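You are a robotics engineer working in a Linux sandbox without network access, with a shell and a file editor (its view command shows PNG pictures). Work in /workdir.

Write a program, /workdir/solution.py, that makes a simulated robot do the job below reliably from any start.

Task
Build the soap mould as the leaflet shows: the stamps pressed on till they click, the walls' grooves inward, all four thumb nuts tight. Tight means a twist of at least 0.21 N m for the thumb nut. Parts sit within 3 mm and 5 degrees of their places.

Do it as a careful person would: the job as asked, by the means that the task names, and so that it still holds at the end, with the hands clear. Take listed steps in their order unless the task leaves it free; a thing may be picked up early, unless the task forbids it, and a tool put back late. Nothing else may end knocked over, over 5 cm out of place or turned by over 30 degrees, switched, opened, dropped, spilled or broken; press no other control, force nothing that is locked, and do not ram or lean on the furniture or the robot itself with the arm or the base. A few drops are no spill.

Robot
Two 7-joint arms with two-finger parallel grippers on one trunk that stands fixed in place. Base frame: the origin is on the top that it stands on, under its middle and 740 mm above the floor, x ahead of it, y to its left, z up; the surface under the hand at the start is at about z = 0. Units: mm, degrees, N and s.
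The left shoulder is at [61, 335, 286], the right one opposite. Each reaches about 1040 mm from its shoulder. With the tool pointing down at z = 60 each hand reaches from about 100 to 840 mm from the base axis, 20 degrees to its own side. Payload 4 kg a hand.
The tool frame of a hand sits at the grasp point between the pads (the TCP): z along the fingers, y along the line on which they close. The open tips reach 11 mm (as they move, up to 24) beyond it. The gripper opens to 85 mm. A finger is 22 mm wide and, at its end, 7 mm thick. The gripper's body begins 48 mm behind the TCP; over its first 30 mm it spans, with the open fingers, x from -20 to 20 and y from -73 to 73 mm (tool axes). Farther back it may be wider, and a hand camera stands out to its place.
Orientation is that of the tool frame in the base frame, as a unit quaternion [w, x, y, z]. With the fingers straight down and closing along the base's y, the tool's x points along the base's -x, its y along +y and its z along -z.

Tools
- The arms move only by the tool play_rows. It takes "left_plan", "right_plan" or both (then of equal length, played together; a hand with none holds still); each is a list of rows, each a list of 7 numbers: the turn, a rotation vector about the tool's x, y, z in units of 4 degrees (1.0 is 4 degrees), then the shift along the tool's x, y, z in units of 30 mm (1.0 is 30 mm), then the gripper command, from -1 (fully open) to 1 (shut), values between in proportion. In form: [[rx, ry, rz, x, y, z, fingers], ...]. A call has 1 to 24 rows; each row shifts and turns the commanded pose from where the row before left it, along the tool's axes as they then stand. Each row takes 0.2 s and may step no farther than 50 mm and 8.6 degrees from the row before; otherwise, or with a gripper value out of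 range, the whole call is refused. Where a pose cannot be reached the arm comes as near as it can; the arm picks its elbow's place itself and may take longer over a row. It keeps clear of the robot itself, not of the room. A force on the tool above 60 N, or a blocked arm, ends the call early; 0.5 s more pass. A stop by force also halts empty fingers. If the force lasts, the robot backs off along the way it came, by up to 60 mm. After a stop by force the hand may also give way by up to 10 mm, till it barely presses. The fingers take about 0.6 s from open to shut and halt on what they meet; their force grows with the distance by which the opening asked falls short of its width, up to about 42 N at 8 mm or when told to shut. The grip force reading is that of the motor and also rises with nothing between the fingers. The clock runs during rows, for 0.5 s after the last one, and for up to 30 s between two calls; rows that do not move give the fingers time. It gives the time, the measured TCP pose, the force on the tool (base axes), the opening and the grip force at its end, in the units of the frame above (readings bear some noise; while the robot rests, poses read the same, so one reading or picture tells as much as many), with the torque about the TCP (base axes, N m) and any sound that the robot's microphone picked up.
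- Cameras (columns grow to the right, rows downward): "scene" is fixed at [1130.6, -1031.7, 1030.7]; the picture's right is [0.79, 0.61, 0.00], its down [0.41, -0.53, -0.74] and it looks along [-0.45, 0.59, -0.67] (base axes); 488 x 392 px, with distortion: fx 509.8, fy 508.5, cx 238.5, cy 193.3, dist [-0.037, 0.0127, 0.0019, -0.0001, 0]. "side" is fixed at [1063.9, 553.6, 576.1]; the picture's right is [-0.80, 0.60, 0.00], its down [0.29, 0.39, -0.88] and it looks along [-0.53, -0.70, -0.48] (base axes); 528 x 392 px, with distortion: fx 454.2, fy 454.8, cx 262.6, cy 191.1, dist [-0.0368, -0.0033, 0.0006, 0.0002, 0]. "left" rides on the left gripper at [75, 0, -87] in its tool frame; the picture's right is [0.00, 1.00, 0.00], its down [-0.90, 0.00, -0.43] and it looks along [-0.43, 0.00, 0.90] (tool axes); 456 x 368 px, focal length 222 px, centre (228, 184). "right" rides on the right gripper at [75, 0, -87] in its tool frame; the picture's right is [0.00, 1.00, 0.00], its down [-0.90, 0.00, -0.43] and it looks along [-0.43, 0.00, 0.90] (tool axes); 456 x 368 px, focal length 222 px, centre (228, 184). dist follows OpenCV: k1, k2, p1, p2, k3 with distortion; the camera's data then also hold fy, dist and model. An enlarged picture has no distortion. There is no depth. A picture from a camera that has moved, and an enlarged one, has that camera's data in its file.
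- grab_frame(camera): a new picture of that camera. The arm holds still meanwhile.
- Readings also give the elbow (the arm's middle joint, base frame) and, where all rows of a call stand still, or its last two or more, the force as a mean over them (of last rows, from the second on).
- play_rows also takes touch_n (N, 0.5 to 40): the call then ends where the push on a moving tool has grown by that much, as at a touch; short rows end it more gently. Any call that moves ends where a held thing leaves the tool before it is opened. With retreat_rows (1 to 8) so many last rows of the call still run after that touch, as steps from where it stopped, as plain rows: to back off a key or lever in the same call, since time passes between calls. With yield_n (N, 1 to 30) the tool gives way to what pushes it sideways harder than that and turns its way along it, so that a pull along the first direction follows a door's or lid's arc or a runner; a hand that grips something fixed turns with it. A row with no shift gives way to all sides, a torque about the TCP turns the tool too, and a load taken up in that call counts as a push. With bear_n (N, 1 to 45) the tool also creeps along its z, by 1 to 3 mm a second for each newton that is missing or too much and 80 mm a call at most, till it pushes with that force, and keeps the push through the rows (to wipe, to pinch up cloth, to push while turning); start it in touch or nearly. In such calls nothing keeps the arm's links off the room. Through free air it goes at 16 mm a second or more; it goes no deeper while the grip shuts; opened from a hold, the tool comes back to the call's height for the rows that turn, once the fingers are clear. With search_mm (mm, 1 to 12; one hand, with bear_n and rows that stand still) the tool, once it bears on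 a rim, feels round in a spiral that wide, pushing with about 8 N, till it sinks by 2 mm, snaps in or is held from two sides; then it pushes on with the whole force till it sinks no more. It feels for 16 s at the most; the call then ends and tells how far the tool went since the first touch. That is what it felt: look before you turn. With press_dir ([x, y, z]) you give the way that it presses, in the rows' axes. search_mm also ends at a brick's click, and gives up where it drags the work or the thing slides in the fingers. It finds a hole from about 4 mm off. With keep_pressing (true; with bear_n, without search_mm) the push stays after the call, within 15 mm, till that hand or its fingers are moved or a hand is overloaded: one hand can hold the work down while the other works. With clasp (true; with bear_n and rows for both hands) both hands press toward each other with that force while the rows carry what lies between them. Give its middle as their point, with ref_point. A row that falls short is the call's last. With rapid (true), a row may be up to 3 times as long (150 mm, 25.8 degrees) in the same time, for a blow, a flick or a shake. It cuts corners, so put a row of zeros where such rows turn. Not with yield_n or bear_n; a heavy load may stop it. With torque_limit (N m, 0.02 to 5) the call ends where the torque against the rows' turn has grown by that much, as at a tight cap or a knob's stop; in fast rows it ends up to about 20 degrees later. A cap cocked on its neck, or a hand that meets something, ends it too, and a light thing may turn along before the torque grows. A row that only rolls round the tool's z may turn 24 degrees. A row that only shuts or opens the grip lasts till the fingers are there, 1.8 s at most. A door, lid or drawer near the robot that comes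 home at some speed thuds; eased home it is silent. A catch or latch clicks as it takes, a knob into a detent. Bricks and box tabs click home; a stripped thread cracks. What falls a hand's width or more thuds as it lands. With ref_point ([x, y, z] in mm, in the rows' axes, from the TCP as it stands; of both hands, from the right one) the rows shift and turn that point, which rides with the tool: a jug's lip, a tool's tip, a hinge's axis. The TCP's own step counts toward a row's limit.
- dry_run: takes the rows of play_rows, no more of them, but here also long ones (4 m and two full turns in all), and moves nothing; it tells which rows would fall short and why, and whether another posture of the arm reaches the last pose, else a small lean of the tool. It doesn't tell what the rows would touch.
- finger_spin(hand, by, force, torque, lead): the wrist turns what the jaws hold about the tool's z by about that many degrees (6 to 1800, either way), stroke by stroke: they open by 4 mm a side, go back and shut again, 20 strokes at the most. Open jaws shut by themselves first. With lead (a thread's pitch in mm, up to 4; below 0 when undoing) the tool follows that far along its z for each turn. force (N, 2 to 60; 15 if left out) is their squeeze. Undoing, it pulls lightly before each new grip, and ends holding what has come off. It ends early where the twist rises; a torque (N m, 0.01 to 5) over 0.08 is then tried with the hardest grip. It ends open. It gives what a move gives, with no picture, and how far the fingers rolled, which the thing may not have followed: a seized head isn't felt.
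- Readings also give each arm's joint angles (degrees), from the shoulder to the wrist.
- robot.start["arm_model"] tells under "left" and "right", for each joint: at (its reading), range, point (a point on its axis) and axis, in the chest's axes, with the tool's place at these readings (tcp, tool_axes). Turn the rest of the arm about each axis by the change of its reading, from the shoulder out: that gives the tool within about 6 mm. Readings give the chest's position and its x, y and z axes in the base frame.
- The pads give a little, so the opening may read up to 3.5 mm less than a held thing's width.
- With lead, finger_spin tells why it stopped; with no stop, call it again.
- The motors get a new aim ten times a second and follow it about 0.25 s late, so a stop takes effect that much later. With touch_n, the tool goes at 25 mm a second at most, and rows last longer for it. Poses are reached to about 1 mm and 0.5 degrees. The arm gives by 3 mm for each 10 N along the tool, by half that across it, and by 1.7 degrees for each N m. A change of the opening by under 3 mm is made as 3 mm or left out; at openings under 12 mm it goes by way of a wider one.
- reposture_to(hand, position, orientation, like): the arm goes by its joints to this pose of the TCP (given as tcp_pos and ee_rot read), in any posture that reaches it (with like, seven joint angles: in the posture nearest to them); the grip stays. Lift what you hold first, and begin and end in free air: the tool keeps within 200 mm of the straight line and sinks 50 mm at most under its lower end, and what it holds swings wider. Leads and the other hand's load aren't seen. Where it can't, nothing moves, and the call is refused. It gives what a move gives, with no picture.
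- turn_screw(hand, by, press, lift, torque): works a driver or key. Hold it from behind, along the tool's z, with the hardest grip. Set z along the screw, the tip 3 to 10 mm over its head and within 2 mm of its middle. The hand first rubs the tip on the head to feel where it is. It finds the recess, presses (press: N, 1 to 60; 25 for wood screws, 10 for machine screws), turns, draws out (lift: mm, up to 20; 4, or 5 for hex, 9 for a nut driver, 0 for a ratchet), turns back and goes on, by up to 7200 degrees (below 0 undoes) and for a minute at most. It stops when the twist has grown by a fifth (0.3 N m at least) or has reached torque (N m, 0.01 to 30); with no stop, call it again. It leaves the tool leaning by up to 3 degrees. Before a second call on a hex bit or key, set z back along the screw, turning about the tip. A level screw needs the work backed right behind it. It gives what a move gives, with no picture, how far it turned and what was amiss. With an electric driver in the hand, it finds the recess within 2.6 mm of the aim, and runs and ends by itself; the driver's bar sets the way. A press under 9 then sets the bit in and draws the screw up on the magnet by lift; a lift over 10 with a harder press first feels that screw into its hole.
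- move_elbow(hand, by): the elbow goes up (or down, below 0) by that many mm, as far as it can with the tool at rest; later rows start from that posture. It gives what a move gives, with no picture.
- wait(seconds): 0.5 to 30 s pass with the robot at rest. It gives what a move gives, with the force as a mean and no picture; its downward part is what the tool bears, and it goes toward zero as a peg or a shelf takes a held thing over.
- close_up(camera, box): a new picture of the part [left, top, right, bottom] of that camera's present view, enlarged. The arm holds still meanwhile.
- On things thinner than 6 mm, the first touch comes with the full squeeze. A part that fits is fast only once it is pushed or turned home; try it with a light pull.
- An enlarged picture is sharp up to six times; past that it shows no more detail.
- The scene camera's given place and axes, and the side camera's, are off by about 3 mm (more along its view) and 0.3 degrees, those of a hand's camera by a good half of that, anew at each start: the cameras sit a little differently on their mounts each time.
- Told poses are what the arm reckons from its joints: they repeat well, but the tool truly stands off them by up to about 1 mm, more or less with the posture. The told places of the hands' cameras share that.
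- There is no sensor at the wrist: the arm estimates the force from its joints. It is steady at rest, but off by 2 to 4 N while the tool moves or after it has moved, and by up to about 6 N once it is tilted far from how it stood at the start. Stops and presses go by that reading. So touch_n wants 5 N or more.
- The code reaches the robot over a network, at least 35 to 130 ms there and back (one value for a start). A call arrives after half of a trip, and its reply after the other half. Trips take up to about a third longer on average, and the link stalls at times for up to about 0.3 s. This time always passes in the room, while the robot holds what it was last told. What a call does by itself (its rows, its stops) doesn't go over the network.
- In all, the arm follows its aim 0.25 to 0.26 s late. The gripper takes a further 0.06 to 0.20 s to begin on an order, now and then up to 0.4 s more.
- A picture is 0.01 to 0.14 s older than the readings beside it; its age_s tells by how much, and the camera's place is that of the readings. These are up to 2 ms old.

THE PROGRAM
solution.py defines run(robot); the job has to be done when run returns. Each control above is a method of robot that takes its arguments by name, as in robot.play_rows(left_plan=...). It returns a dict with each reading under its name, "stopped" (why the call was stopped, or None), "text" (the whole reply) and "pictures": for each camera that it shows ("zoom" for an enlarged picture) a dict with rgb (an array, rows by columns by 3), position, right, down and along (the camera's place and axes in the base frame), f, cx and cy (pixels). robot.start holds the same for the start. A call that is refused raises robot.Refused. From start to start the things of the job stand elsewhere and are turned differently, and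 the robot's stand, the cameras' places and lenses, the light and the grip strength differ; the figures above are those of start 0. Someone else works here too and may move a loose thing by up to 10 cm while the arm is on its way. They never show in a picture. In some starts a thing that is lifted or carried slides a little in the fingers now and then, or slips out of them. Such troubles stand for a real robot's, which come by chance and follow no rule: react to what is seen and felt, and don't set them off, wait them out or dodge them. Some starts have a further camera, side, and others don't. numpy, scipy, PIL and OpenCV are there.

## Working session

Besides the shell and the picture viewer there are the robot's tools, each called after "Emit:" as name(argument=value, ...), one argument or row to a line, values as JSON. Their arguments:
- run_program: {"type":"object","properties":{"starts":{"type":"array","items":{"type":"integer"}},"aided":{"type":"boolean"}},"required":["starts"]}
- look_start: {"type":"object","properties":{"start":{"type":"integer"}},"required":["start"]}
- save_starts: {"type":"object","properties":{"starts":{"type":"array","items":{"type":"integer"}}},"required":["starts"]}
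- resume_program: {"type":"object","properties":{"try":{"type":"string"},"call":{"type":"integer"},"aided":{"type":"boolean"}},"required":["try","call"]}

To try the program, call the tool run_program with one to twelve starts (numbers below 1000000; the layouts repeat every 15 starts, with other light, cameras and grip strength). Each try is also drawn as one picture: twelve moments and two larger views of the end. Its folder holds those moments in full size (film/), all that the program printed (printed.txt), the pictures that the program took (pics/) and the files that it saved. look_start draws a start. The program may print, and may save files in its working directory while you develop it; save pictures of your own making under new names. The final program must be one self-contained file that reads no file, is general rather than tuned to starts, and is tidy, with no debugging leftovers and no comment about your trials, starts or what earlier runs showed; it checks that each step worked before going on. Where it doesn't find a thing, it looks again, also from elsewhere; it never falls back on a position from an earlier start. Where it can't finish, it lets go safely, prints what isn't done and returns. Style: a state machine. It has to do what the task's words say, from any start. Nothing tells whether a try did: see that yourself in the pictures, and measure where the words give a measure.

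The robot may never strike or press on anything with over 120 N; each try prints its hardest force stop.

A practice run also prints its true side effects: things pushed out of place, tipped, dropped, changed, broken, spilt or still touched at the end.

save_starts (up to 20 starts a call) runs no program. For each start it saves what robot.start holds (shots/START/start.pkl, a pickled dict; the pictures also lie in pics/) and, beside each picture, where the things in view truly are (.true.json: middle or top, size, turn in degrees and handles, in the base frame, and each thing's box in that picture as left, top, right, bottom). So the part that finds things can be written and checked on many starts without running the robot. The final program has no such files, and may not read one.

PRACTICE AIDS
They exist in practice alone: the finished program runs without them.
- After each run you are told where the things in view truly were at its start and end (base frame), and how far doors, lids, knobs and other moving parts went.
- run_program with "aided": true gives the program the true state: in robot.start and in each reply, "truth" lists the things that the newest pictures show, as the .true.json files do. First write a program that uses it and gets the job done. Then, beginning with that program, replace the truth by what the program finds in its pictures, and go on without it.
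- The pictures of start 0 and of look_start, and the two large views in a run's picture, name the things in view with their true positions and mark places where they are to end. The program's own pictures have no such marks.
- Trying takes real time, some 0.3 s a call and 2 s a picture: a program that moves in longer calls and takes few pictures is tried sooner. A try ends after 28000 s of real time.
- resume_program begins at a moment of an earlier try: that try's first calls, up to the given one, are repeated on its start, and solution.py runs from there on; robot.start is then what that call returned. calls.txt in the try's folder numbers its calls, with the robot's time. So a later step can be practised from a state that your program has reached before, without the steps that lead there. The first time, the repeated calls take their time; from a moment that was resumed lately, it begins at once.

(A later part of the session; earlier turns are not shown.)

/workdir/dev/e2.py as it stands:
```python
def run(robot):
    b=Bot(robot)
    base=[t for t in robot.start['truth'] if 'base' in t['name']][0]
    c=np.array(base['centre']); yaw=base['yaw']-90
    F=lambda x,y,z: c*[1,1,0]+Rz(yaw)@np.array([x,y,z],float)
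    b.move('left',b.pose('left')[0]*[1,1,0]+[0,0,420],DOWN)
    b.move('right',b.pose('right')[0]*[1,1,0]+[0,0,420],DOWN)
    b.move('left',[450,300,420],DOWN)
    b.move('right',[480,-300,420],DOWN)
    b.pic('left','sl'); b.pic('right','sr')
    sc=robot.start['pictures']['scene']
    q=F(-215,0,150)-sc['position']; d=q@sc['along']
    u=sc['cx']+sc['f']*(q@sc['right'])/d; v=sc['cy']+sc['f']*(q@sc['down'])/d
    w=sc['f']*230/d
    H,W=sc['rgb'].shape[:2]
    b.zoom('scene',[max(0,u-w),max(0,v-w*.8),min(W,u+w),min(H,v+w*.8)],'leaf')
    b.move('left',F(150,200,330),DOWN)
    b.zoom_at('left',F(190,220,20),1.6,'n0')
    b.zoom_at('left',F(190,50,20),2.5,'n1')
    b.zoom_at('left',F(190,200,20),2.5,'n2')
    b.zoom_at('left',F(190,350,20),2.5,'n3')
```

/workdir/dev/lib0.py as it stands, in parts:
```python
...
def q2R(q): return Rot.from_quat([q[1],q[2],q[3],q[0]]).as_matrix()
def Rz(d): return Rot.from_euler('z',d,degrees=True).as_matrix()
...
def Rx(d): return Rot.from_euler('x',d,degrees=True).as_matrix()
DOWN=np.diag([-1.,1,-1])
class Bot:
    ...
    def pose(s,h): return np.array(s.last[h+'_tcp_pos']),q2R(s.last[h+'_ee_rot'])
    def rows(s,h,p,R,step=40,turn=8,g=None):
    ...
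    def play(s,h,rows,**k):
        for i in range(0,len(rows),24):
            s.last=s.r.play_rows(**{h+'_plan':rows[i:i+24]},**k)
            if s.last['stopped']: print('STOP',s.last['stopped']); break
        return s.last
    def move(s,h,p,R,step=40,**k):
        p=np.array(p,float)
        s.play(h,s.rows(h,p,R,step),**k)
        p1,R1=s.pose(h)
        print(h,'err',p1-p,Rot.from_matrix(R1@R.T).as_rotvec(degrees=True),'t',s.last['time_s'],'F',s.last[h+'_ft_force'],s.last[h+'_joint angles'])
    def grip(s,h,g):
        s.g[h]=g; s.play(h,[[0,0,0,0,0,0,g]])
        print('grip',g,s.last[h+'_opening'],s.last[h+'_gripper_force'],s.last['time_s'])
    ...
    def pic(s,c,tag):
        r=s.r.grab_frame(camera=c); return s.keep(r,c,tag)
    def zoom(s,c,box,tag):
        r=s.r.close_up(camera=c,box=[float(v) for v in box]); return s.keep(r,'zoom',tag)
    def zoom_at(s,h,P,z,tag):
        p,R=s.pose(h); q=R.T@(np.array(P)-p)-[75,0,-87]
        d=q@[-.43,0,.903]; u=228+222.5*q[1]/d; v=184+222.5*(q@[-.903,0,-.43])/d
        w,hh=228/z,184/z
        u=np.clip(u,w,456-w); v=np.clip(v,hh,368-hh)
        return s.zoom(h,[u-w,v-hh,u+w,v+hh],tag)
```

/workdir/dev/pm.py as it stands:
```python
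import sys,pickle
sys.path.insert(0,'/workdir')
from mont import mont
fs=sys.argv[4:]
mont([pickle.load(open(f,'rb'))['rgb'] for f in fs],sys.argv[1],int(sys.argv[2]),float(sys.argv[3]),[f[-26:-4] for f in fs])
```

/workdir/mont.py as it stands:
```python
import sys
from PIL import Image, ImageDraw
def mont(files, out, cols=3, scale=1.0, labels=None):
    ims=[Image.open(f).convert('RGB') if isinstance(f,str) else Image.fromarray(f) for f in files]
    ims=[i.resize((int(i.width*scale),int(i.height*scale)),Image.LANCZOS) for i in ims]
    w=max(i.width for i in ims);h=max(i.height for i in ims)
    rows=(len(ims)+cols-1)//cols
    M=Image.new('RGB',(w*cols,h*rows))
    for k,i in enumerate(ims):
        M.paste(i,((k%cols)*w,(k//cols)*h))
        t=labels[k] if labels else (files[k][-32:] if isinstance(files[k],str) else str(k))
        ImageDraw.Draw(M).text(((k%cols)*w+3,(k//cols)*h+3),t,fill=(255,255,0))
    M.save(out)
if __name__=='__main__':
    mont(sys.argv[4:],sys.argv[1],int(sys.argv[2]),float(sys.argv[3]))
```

View /workdir/v/a.png

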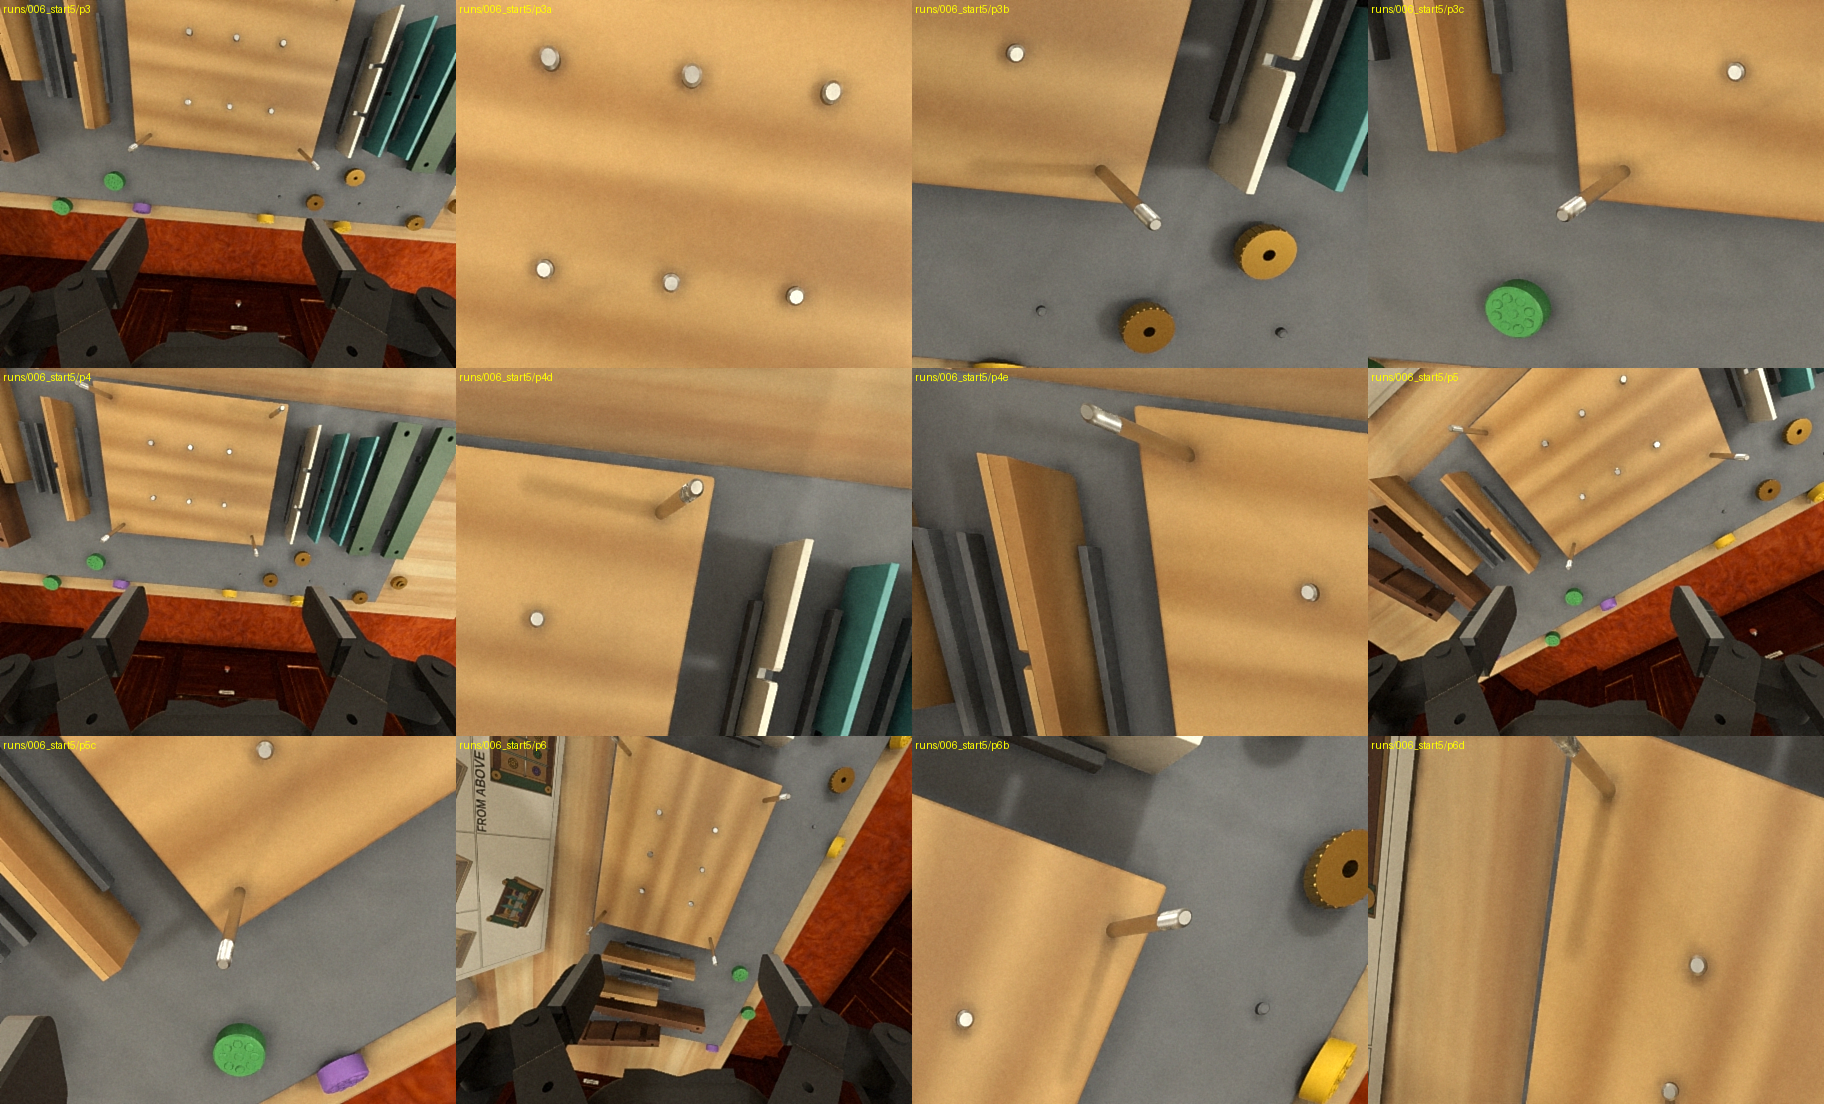

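```bash
cd /workdir; cat > dev/geo.py <<'E'
import numpy as np, pickle, cv2, sys
sys.path.insert(0,'/workdir'); sys.path.insert(0,'/workdir/dev')
from lib0 import *
from mont import mont
from scipy.optimize import least_squares
def load(f): return pickle.load(open(f,'rb'))
def axes(p):
    M=np.array([p['right'],p['down'],p['along']],float).T
    U,_,V=np.linalg.svd(M); return U@V
def proj(p,P):
    q=(np.asarray(P,float)-p['position'])@axes(p)
    return np.stack([p['cx']+p['f']*q[...,0]/q[...,2],p['cy']+p.get('fy',p['f'])*q[...,1]/q[...,2]],-1)
def ray(p,uv):
    uv=np.asarray(uv,float)
    d=np.stack([(uv[...,0]-p['cx'])/p['f'],(uv[...,1]-p['cy'])/p.get('fy',p['f']),np.ones(uv.shape[:-1])],-1)@axes(p).T
    return d/np.linalg.norm(d,axis=-1,keepdims=True)
def onz(p,uv,z):
    d=ray(p,uv); return p['position']+d*((z-p['position'][2])/d[...,2])[...,None]
def tri(obs):
    A=np.zeros((3,3));b=np.zeros(3)
    for p,uv in obs:
        d=ray(p,uv);M=np.eye(3)-np.outer(d,d);A+=M;b+=M@p['position']
    P=np.linalg.solve(A,b)
    return P,[float(np.linalg.norm(np.cross(P-p['position'],ray(p,uv)))) for p,uv in obs]
def ortho(p,O,ex,ey,xr,yr,res):
    xs=np.arange(xr[0],xr[1],res);ys=np.arange(yr[0],yr[1],res)
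    P=np.asarray(O,float)+xs[None,:,None]*np.asarray(ex,float)+ys[:,None,None]*np.asarray(ey,float)
    uv=proj(p,P).astype(np.float32)
    return cv2.remap(p['rgb'],uv[...,0],uv[...,1],cv2.INTER_CUBIC)
def grid(im,xr,yr,res,step=10):
    im=im.copy()
    for x in range(int(np.ceil(xr[0]/step))*step,int(xr[1])+1,step):
        u=int(round((x-xr[0])/res)); im[::4,min(u,im.shape[1]-1)]=(255,0,0); cv2.putText(im,str(x),(u+1,im.shape[0]-3),0,.35,(255,255,0))
    for y in range(int(np.ceil(yr[0]/step))*step,int(yr[1])+1,step):
        v=int(round((y-yr[0])/res)); im[min(v,im.shape[0]-1),::4]=(255,0,0); cv2.putText(im,str(y),(1,v-1),0,.35,(255,255,0))
    return im
E
cat > /tmp/m1.py <<'E'
exec(open('/workdir/dev/geo.py').read())
d='/workdir/runs/006_start5/'
c=np.array([469.,17,0]); K=Rz(-5)
F=lambda x,y,z: c+K@np.array([x,y,z],float)
ps={k+j:load(d+f'p{k}{j}.pkl') for k in '3456' for j in 'abcde'}
def blob(p,P,rad):
    uv=proj(p,P); 
    if not(10<uv[0]<446 and 10<uv[1]<358): return
    im=p['rgb'].astype(float); s=(im[...,0]-im[...,2])/(im[...,0]+1)
    m=((s<.25)&(im[...,0]>150)).astype(np.uint8)
    m=cv2.morphologyEx(m,cv2.MORPH_OPEN,np.ones((3,3)))
    n,l,st,ce=cv2.connectedComponentsWithStats(m)
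    if n<2: return
    dd=np.linalg.norm(ce[1:]-uv,axis=1);i=dd.argmin()
    if dd[i]<rad and st[i+1,4]>30: return ce[i+1]
for x in(-38,38):
  for y in(-56,0,56):
    obs=[(p,blob(p,F(x,y,35),25)) for p in ps.values()]; obs=[o for o in obs if o[1] is not None]
    P,r=tri(obs); print(K.T@(P-c),np.array(r))
ims=[]
for sx,sy,j in((1,1,'b'),(1,-1,'c'),(-1,1,'d'),(-1,-1,'e')):
  for k in '3456':
    xr=(sx*86-15,sx*86+15);yr=(sy*110-15,sy*110+15)
    ims.append(grid(ortho(ps[k+j],F(0,0,105),K[:,1],K[:,0],yr,xr,.125),yr,xr,.125,5))
mont(ims,'/workdir/v/a.png',8)
E
python3 /tmp/m1.py
```

```text
[-39.98 -55.    37.22] [0.36 0.46 0.49 0.48 0.7  0.99 0.78]
[-39.58   0.7   33.59] [0.78 0.72 0.23 0.77 0.63]
[-38.81  56.76  36.09] [0.58 0.55 0.55 0.38 0.73 0.7 ]
[ 37.94 -56.1   35.53] [0.34 0.41 0.5  0.7  0.6  0.29 0.31 0.93 0.96]
[38.39 -0.04 35.91] [0.46 0.45 0.6  0.31 0.39 0.97]
[39.21 56.07 35.34] [0.39 0.54 0.82 0.64 0.18 0.43 1.02 0.79]
```

View /workdir/v/a.png

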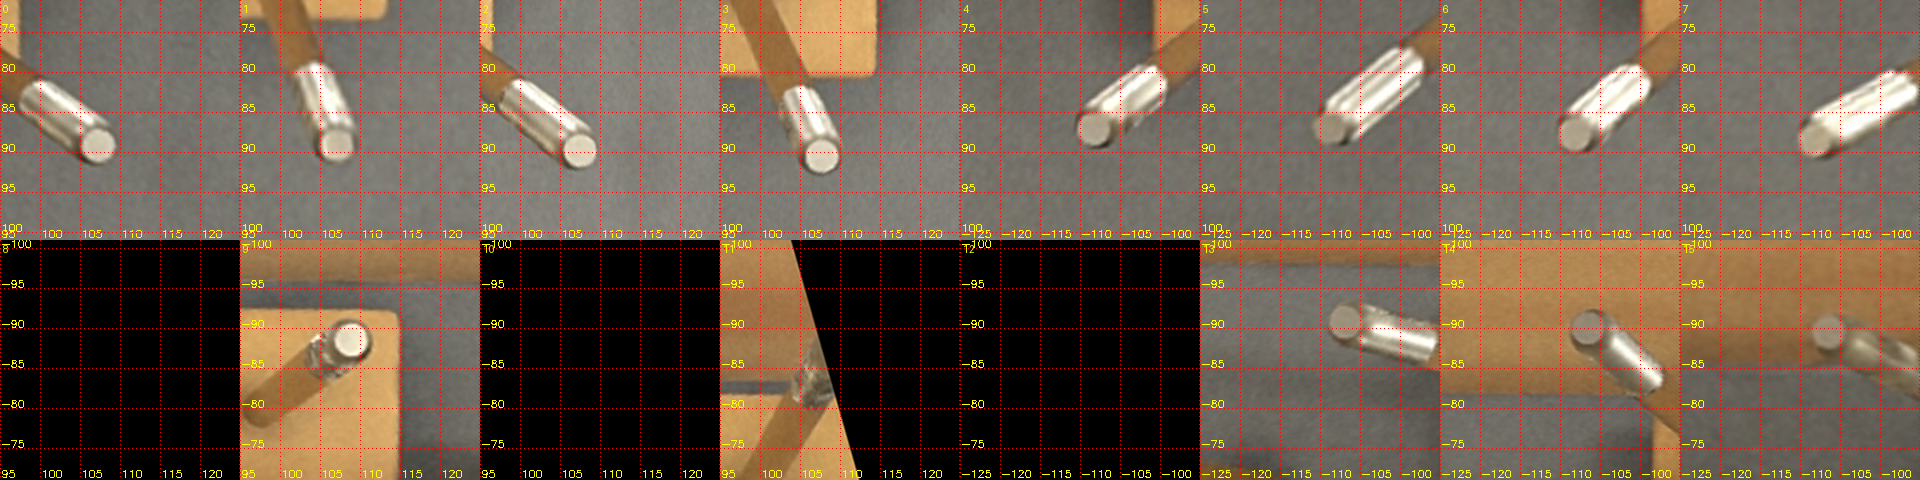

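```bash
cd /workdir
cat > dev/e4.py <<'E'
def run(robot):
    b=Bot(robot)
    T=[t for t in robot.start['truth']]
    b.move('left',[400,300,350],DOWN)
    P=np.array([500,-200,200.])
    for i in range(4): b.move('right',P,DOWN)
    for i in range(3):
        b.play('right',[[0,0,0,0,0,0,-1]]); print('zero',b.pose('right')[0]-P)
    r=robot.wait(seconds=1); print('wait',np.array(r['right_tcp_pos'])-P); b.last=r
    for d in (0.3,0.3,0.3,-0.3,-0.3,-0.3,1,-1):
        b.play('right',[[0,0,0,0,d/30,0,-1]]); print(d,b.pose('right')[0]-P,b.last['right_ee_rot'],b.last['time_s'])
    P=np.array([400,-300,250.])
    b.play('right',b.rows('right',P,DOWN)+[[0,0,0,0,0,0,-1]]*3); print('settled',b.pose('right')[0]-P,b.last['right_ee_rot'])
    print(robot.dry_run(right_plan=[[0,0,0,-20,0,0,-1],[0,0,20,0,0,0,-1]])['text'])
    # long wall
    R=Rz(-7)@DOWN
    b.grip('right',-0.2)
    b.move('right',[387,-364,150],R); b.move('right',[387,-364,52],R,step=20); b.grip('right',1)
    b.move('right',[387,-364,200],R)
    b.pic('right','h0'); b.zoom('right',[152,0,304,122],'h1')
    b.move('right',[480,-130,300],Rz(0)@DOWN)
    r=robot.reposture_to(hand='left',position=[480,120,200],orientation=[float(v) for v in np.roll(Rot.from_matrix(Rx(-85)@Rz(90)@DOWN).as_quat(),1)]); b.last=r
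    print(r['text'])
    b.pic('left','h2')
    b.zoom_at('left',[480,-130,290],2,'h3');b.zoom_at('left',[580,-130,290],5,'h4');b.zoom_at('left',[480,-130,380],2,'h5')
    b.move('right',[480,-130,300],Rx(40)@DOWN)
    b.zoom_at('left',[480,-130,290],2,'h6');b.zoom_at('left',[580,-130,290],5,'h7')
    b.move('right',[480,-130,300],Rz(-180+.1)@DOWN)
    b.zoom_at('left',[480,-130,290],2,'h8');b.zoom_at('left',[580,-130,290],5,'h9');b.zoom_at('left',[510,-130,290],5,'h10')
    b.move('right',[480,-130,250],Rz(-90)@DOWN)
    b.zoom_at('left',[480,-130,350],1.3,'h11')
E
cat dev/lib0.py dev/e4.py > solution.py
```

```text
(no output)
```

Emit:
run_program(
  starts=[14],
  aided=true,
)

```text
start 14: the program ran to its end; ended at 40 s after 41 calls; force stops 0; side effects: soap side1 is still touched; picture: runs/007_start14/film.png
truly, at the start (base frame, mm): soap mould base middle [407.0, -69.0, 60.0], turned 83.0 degrees; long mould wall middle [360.0, -453.0, 37.0], turned 176.0 degrees; short mould wall middle [380.0, -299.0, 37.0], turned 173.0 degrees; long mould wall middle [387.0, -364.0, 37.0], turned 173.0 degrees; short mould wall middle [387.0, -244.0, 37.0], turned 173.0 degrees; long divider middle [431.0, 99.0, 35.0], turned 173.0 degrees; cross divider middle [436.0, 139.0, 35.0], turned 173.0 degrees; clamp bar middle [447.0, 228.0, 30.0], turned 173.0 degrees; cross divider middle [441.0, 179.0, 35.0], turned 173.0 degrees; clamp bar middle [455.0, 292.0, 30.0], turned 173.0 degrees; lavender soap stamp middle [400.0, -411.0, 20.0], turned -4.0 degrees; mint soap stamp middle [611.0, -309.0, 6.0], turned -124.0 degrees; honey soap stamp middle [611.0, -179.0, 20.0], turned 51.0 degrees; honey soap stamp middle [605.0, -60.0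, 20.0], turned 34.0 degrees; mint soap stamp middle [587.0, -428.0, 15.0], turned -164.0 degrees; lavender soap stamp middle [505.0, -307.0, 20.0], turned 55.0 degrees
truly, at the end (base frame, mm): soap mould base middle [407.0, -69.0, 60.0], turned 83.0 degrees; long mould wall middle [360.0, -453.0, 37.0], turned 176.0 degrees; short mould wall middle [380.0, -299.0, 37.0], turned 173.0 degrees; long mould wall middle [480.0, -129.0, 235.0], turned 90.0 degrees; short mould wall middle [387.0, -244.0, 37.0], turned 173.0 degrees; long divider middle [431.0, 99.0, 35.0], turned 173.0 degrees; cross divider middle [436.0, 139.0, 35.0], turned 173.0 degrees; clamp bar middle [447.0, 228.0, 30.0], turned 173.0 degrees; cross divider middle [441.0, 179.0, 35.0], turned 173.0 degrees; clamp bar middle [455.0, 292.0, 30.0], turned 173.0 degrees; lavender soap stamp middle [400.0, -411.0, 20.0], turned -4.0 degrees; mint soap stamp middle [611.0, -309.0, 6.0], turned -124.0 degrees; honey soap stamp middle [611.0, -179.0, 20.0], turned 51.0 degrees; honey soap stamp middle [605.0, -60.0, 20.0], turned 34.0 degrees; mint soap stamp middle [587.0, -428.0, 15.0], turned -164.0 degrees; lavender soap stamp middle [505.0, -307.0, 20.0], turned 55.0 degrees
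4.9 F [-1.1, -0.1, 0.2] [-13.0, 33.9, -46.9, 92.3, 26.9, 65.4, 139.3]
right err [0.8 0.2 0. ] [0.23 0.11 0.23] t 5.7 F [-0.6, -0.1, -0.4] [-13.4, 34.3, -47.2, 92.0, 26.7, 65.5, 140.2]
zero [ 0.7  0.5 -0.1]
zero [0.7 0.5 0. ]
zero [0.7 0.5 0. ]
wait [0.7 0.5 0. ]
0.3 [0.7 0.5 0. ] [0.0, -0.002, 1.0, 0.002] 10.2
0.3 [ 0.2  1.4 -0.2] [-0.001, -0.002, 1.0, 0.002] 10.9
0.3 [ 0.3  1.4 -0.1] [0.0, -0.002, 1.0, 0.002] 11.7
-0.3 [ 0.3  1.4 -0.2] [0.0, -0.002, 1.0, 0.002] 12.4
-0.3 [ 0.7  0.4 -0.2] [0.0, -0.002, 1.0, 0.002] 13.2
-0.3 [ 0.7  0.4 -0.4] [-0.001, -0.002, 1.0, 0.002] 13.9
1 [ 0.2  1.5 -0.3] [-0.001, -0.002, 1.0, 0.002] 14.7
-1 [ 1.   0.1 -0.1] [0.0, -0.002, 1.0, 0.002] 15.4
settled [-0.7  0.9  0.3] [-0.003, 0.003, 1.0, -0.002]
right hand would fall short: row 1, 2 (row 1: joint 7 at its end (1 is at the shoulder); short by 259.0 mm and 0.0 degrees; no clear posture reaches the last pose from here)
grip -0.2 51.2 0.0 18.6
right err [0.2 0.  0.3] [-0.01 -0.11  0.35] t 20.1 F [-1.3, -0.1, -0.1] [-42.9, 22.9, -47.5, 120.2, 23.5, 46.2, 154.4]
right err [ 0.5  0.3 -0.4] [ 0.12  0.11 -0.11] t 21.7 F [-1.2, -0.3, 0.1] [-30.4, 34.7, -33.1, 126.8, 39.5, 29.1, 139.3]
grip 1 20.9 48.1 22.8
right err [-0.6  0.4  0.3] [ 0.    0.   -0.11] t 24.2 F [-0.7, 0.0, -1.2] [-49.1, 17.9, -53.5, 115.3, 17.5, 55.1, 159.7]
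right err [ 0.1 -0.3 -0.7] [-0.23  0.11 -0.23] t 26.2 F [-1.2, 0.4, -2.0] [-5.3, 30.6, -51.9, 78.8, 23.9, 82.1, 133.9]
time_s: 30.2
left_tcp_pos: [479.7, 120.4, 200.2]
left_ee_rot: [0.479, 0.521, -0.521, 0.477]
left_ft_force: [-3.0, 1.8, -1.1]
left_torque: [-0.47, 0.05, 0.37]
left_opening: 85.3
left_gripper_force: 0.1
left_joint angles: [-49.5, 77.0, -60.5, 107.6, -34.9, 43.7, 132.3]
left_elbow: [319.1, 646.0, 386.1]
right_tcp_pos: [479.7, -130.9, 299.7]
right_ee_rot: [0.0, 0.002, 1.0, -0.001]
right_ft_force: [-1.3, 0.6, -1.9]
right_torque: [-0.18, -0.08, 0.01]
right_opening: 20.9
right_gripper_force: 47.6
right_joint angles: [-5.6, 30.4, -52.0, 79.0, 23.8, 81.9, 134.0]
right_elbow: [267.0, -358.0, 651.0]
chest position: [0.2, 0.0, 285.9]
chest axes: [[1.0, 0.0, 0.0], [0.0, 1.0, 0.0], [0.0, 0.0, 1.0]]
right err [-0.7  0.9  0.7] [-0.01 -0.33  0.24] t 32.1 F [-0.2, 0.1, -2.5] [-44.2, 39.7, -74.9, 96.6, 1.4, 54.4, 159.0]
right err [-0.3  0.3 -0.3] [  -0.17   37.68 -102.78] t 34.8 F [-0.5, -0.1, -2.4] [-13.7, 84.2, -135.6, 72.5, 64.6, 117.8, 175.5]
right err [ 0.2  0.5 -0.1] [ 0.   -0.32 -0.  ] t 39.7 F [-0.9, 0.4, -1.0] [-14.9, 51.3, -86.4, 85.4, 51.5, 90.0, 20.8]
```

```bash
cd /workdir; d=$(ls -d runs/*_start14 | tail -1); echo $d; cut -c1-250 $d/printed.txt | head -32; python3 dev/pm.py v/a.png 4 1 $d/h{0,1,2,3,4,5,6,7,8,9,10,11}.pkl
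```

```text
runs/007_start14
left err [-0.4 -0.1  0.2] [0.11 0.   0.11] t 1.9 F [1.0, 0.4, -0.2] [-5.6, 4.5, -11.5, 93.9, 1.0, 81.7, 173.9]
right err [ 0.3 -0.5 -0.6] [0.11 0.11 0.11] t 3.5 F [-1.6, 0.9, 0.5] [-13.4, 34.3, -47.1, 92.1, 26.7, 65.6, 140.0]
right err [-0.2 -0.1  0.7] [0.11 0.   0.11] t 4.2 F [-1.4, 0.1, -0.4] [-13.4, 34.0, -47.2, 92.2, 26.7, 65.5, 139.9]
right err [-0.3 -0.3  0. ] [-0.23 -0.23 -0.34] t 4.9 F [-1.1, -0.1, 0.2] [-13.0, 33.9, -46.9, 92.3, 26.9, 65.4, 139.3]
right err [0.8 0.2 0. ] [0.23 0.11 0.23] t 5.7 F [-0.6, -0.1, -0.4] [-13.4, 34.3, -47.2, 92.0, 26.7, 65.5, 140.2]
zero [ 0.7  0.5 -0.1]
zero [0.7 0.5 0. ]
zero [0.7 0.5 0. ]
wait [0.7 0.5 0. ]
0.3 [0.7 0.5 0. ] [0.0, -0.002, 1.0, 0.002] 10.2
0.3 [ 0.2  1.4 -0.2] [-0.001, -0.002, 1.0, 0.002] 10.9
0.3 [ 0.3  1.4 -0.1] [0.0, -0.002, 1.0, 0.002] 11.7
-0.3 [ 0.3  1.4 -0.2] [0.0, -0.002, 1.0, 0.002] 12.4
-0.3 [ 0.7  0.4 -0.2] [0.0, -0.002, 1.0, 0.002] 13.2
-0.3 [ 0.7  0.4 -0.4] [-0.001, -0.002, 1.0, 0.002] 13.9
1 [ 0.2  1.5 -0.3] [-0.001, -0.002, 1.0, 0.002] 14.7
-1 [ 1.   0.1 -0.1] [0.0, -0.002, 1.0, 0.002] 15.4
settled [-0.7  0.9  0.3] [-0.003, 0.003, 1.0, -0.002]
right hand would fall short: row 1, 2 (row 1: joint 7 at its end (1 is at the shoulder); short by 259.0 mm and 0.0 degrees; no clear posture reaches the last pose from here)
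grip -0.2 51.2 0.0 18.6
right err [0.2 0.  0.3] [-0.01 -0.11  0.35] t 20.1 F [-1.3, -0.1, -0.1] [-42.9, 22.9, -47.5, 120.2, 23.5, 46.2, 154.4]
right err [ 0.5  0.3 -0.4] [ 0.12  0.11 -0.11] t 21.7 F [-1.2, -0.3, 0.1] [-30.4, 34.7, -33.1, 126.8, 39.5, 29.1, 139.3]
grip 1 20.9 48.1 22.8
right err [-0.6  0.4  0.3] [ 0.    0.   -0.11] t 24.2 F [-0.7, 0.0, -1.2] [-49.1, 17.9, -53.5, 115.3, 17.5, 55.1, 159.7]
right err [ 0.1 -0.3 -0.7] [-0.23  0.11 -0.23] t 26.2 F [-1.2, 0.4, -2.0] [-5.3, 30.6, -51.9, 78.8, 23.9, 82.1, 133.9]
time_s: 30.2
left_tcp_pos: [479.7, 120.4, 200.2]
left_ee_rot: [0.479, 0.521, -0.521, 0.477]
left_ft_force: [-3.0, 1.8, -1.1]
left_torque: [-0.47, 0.05, 0.37]
left_opening: 85.3
left_gripper_force: 0.1
```

View /workdir/v/a.png

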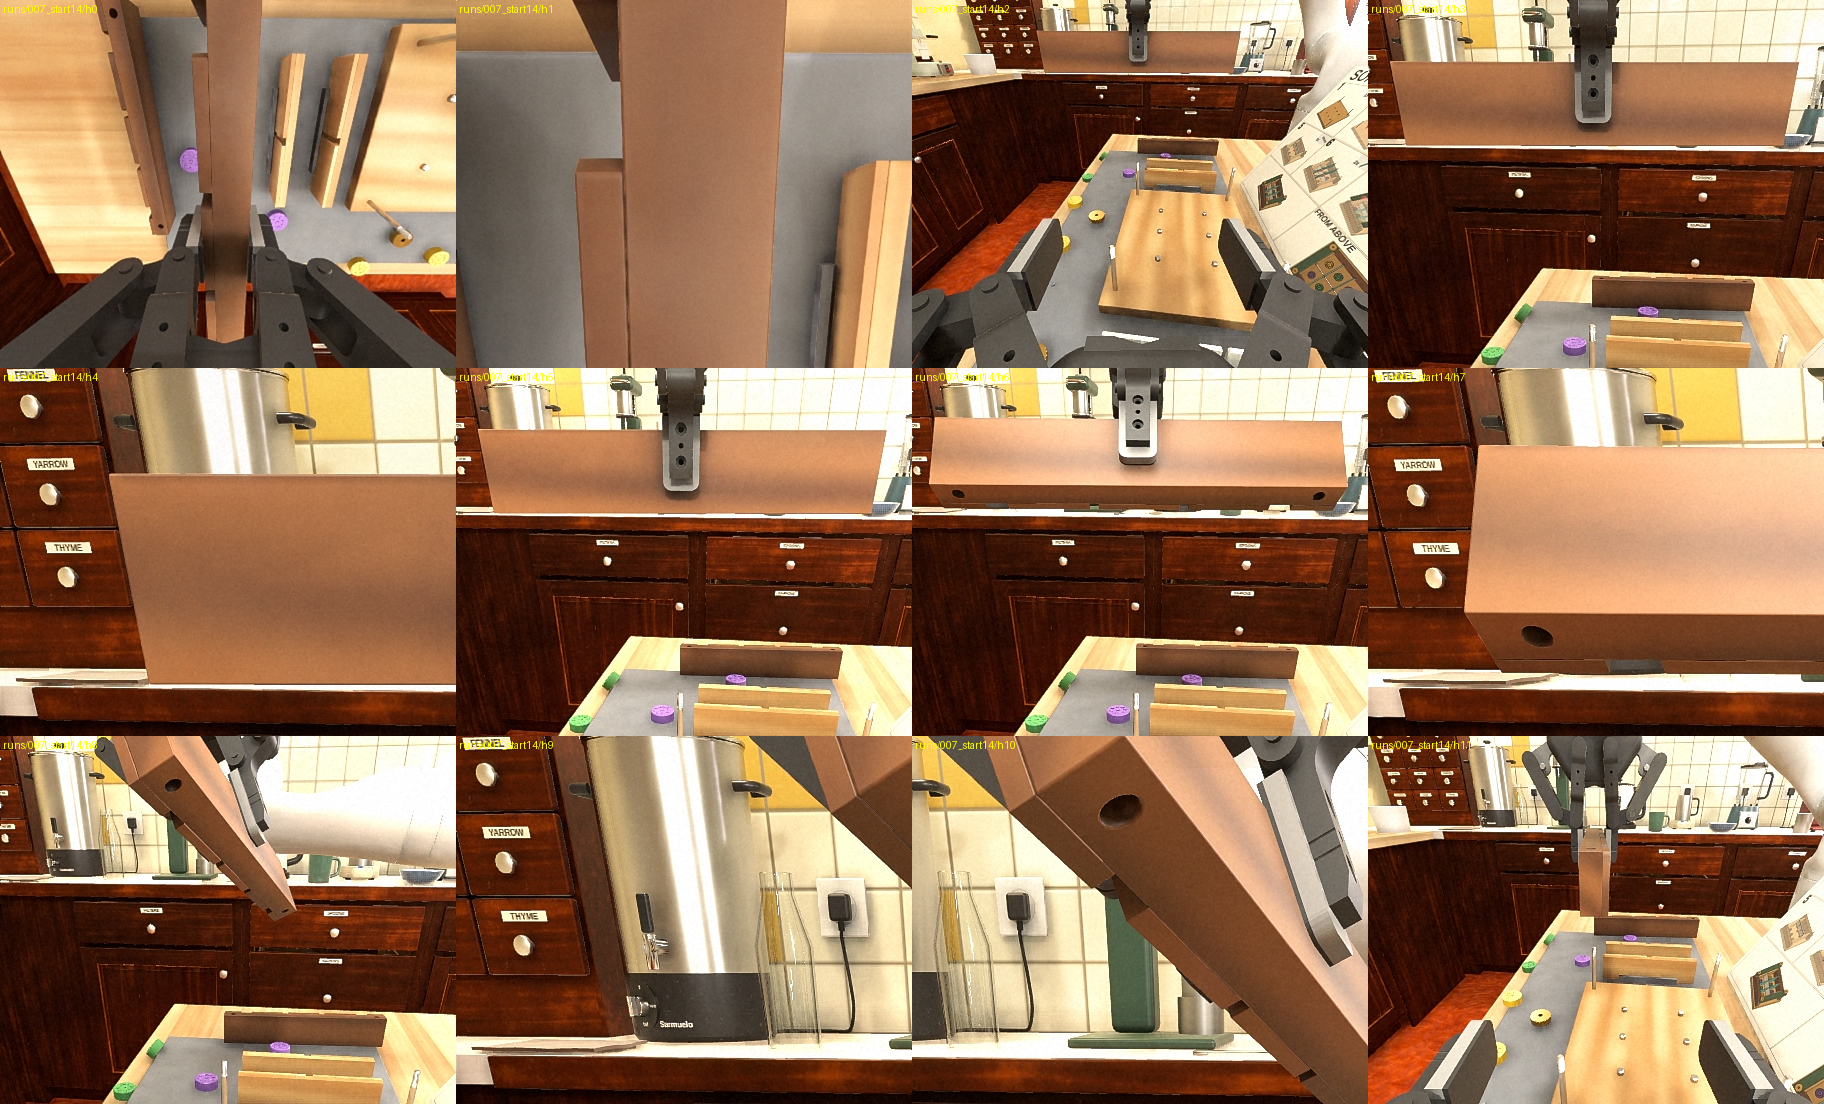

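```bash
cd /workdir
cat > /tmp/m2.py <<'E'
exec(open('/workdir/dev/geo.py').read())
d='/workdir/runs/004_start14/'
K=Rz(-7); ex,ey,ez=K.T
def o(f,O,xr,yr,res,step=5,e1=ex,e2=ey): return grid(ortho(load(f),O,e1,e2,xr,yr,res),xr,yr,res,step)
ims=[o(d+'a4.pkl',[387,-364,59],(10,130),(-20,20),.125),
 o(d+'a5.pkl',[380,-299,59],(-30,90),(-20,20),.125),
 o(d+'a9.pkl',[431,99,56],(-60,60),(-20,20),.125),
 o(d+'a10.pkl',[447,228,36],(0,120),(-22,22),.125)]
p=load('/workdir/runs/007_start14/h7.pkl'); r=p['read']; R=q2R(r['right_ee_rot']); P=np.array(r['right_tcp_pos'])
ims.append(o('/workdir/runs/007_start14/h7.pkl',P+R[:,2]*38,(10,130),(-20,20),.125,5,-R[:,0],R[:,1]))
p=load('/workdir/runs/007_start14/h1.pkl'); r=p['read']; R=q2R(r['right_ee_rot']); P=np.array(r['right_tcp_pos'])
ims.append(o('/workdir/runs/007_start14/h0.pkl',P-R[:,2]*7,(-10,110),(-20,20),.125,5,R[:,0],R[:,1]))
mont(ims,'/workdir/v/a.png',2)
E
python3 /tmp/m2.py
```

```text
Traceback (most recent call last):
  File "/tmp/m2.py", line 9, in <module>
    p=load('/workdir/runs/007_start14/h7.pkl'); r=p['read']; R=q2R(r['right_ee_rot']); P=np.array(r['right_tcp_pos'])
                                                                   ~^^^^^^^^^^^^^^^^
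KeyError: 'right_ee_rot'
```

View /workdir/v/a.png

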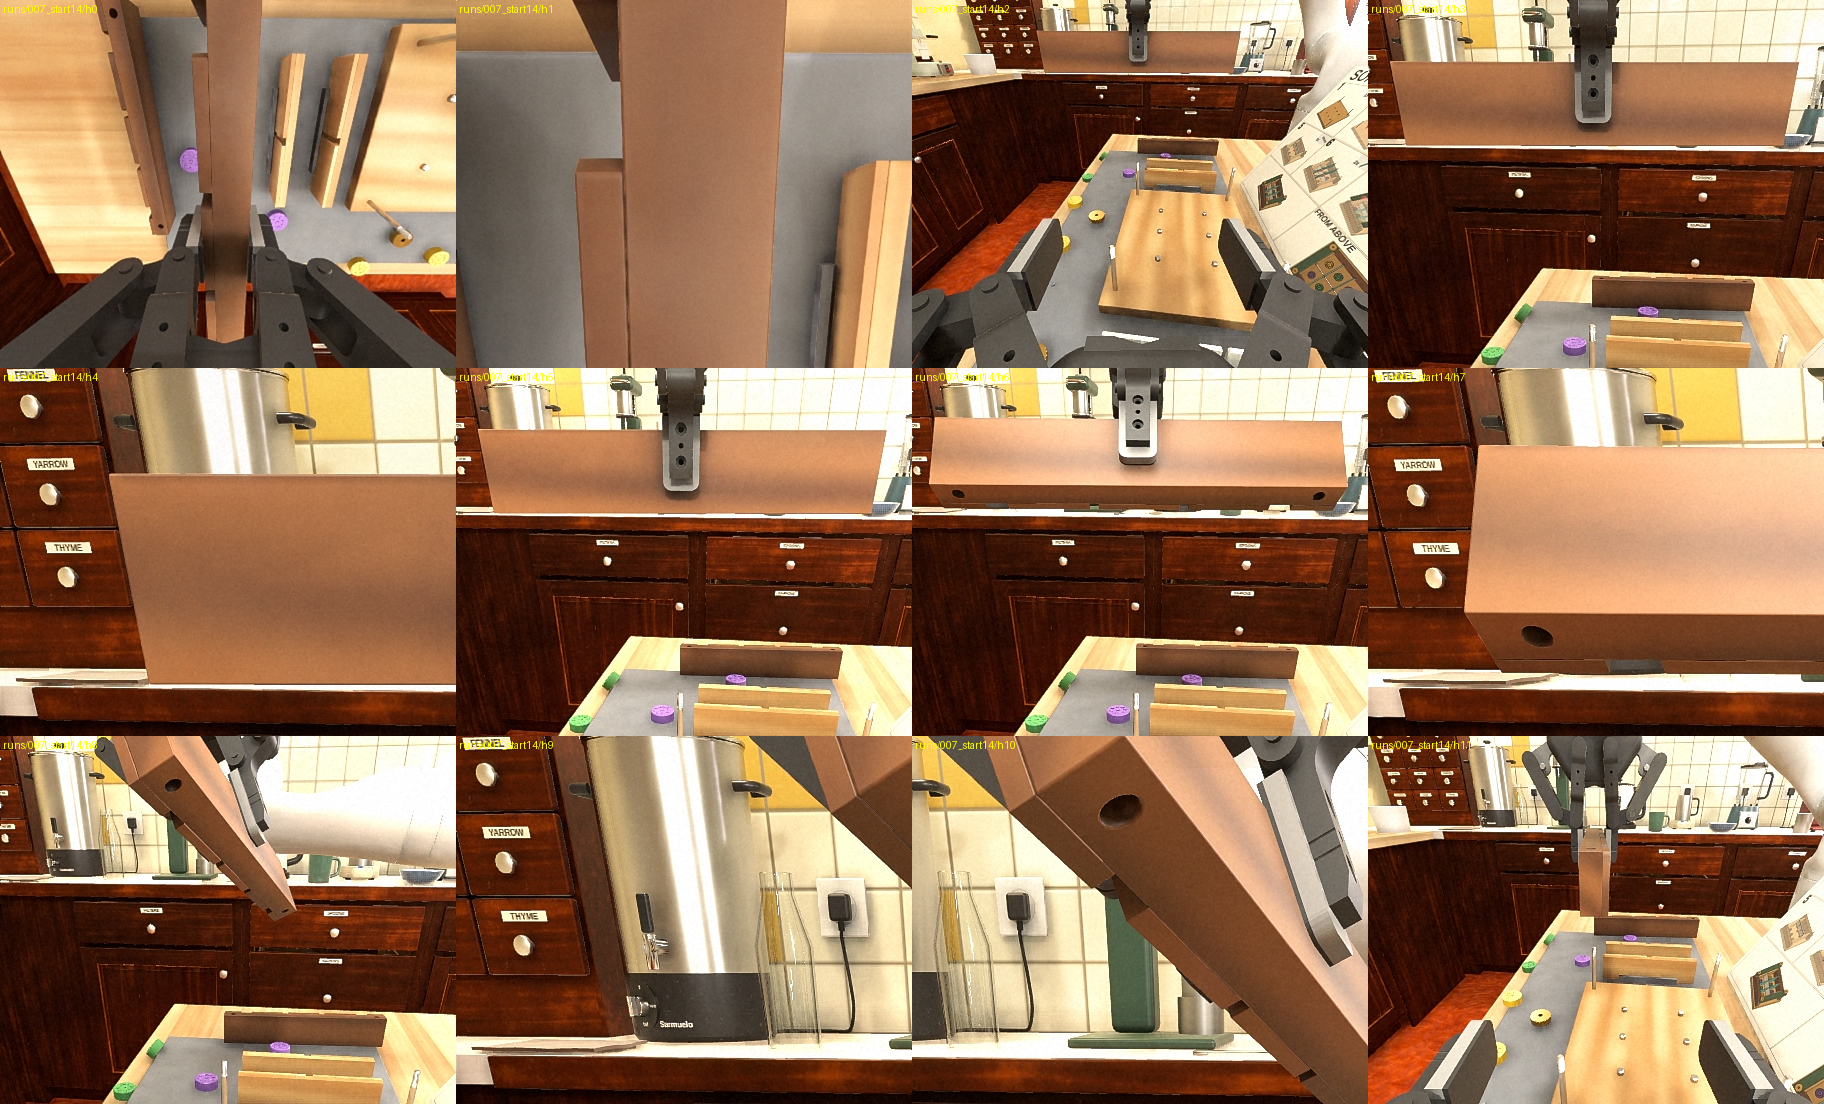

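```bash
cd /workdir; python3 - <<'E'
s=open('/tmp/m2.py').read()
s=s.replace("p=load('/workdir/runs/007_start14/h7.pkl'); r=p['read']; R=q2R(r['right_ee_rot']); P=np.array(r['right_tcp_pos'])","R=Rx(40)@DOWN; P=np.array([479.3,-129.1,300.7]); print(load('/workdir/runs/007_start14/h0.pkl')['read'].keys())")
s=s.replace("p=load('/workdir/runs/007_start14/h1.pkl'); r=p['read']; R=q2R(r['right_ee_rot']); P=np.array(r['right_tcp_pos'])","R=Rz(-7)@DOWN; P=np.array([386.4,-363.6,200.3])")
open('/tmp/m2.py','w').write(s)
E
python3 /tmp/m2.py
```

```text
dict_keys(['stopped', 'taken', 'truth'])
```

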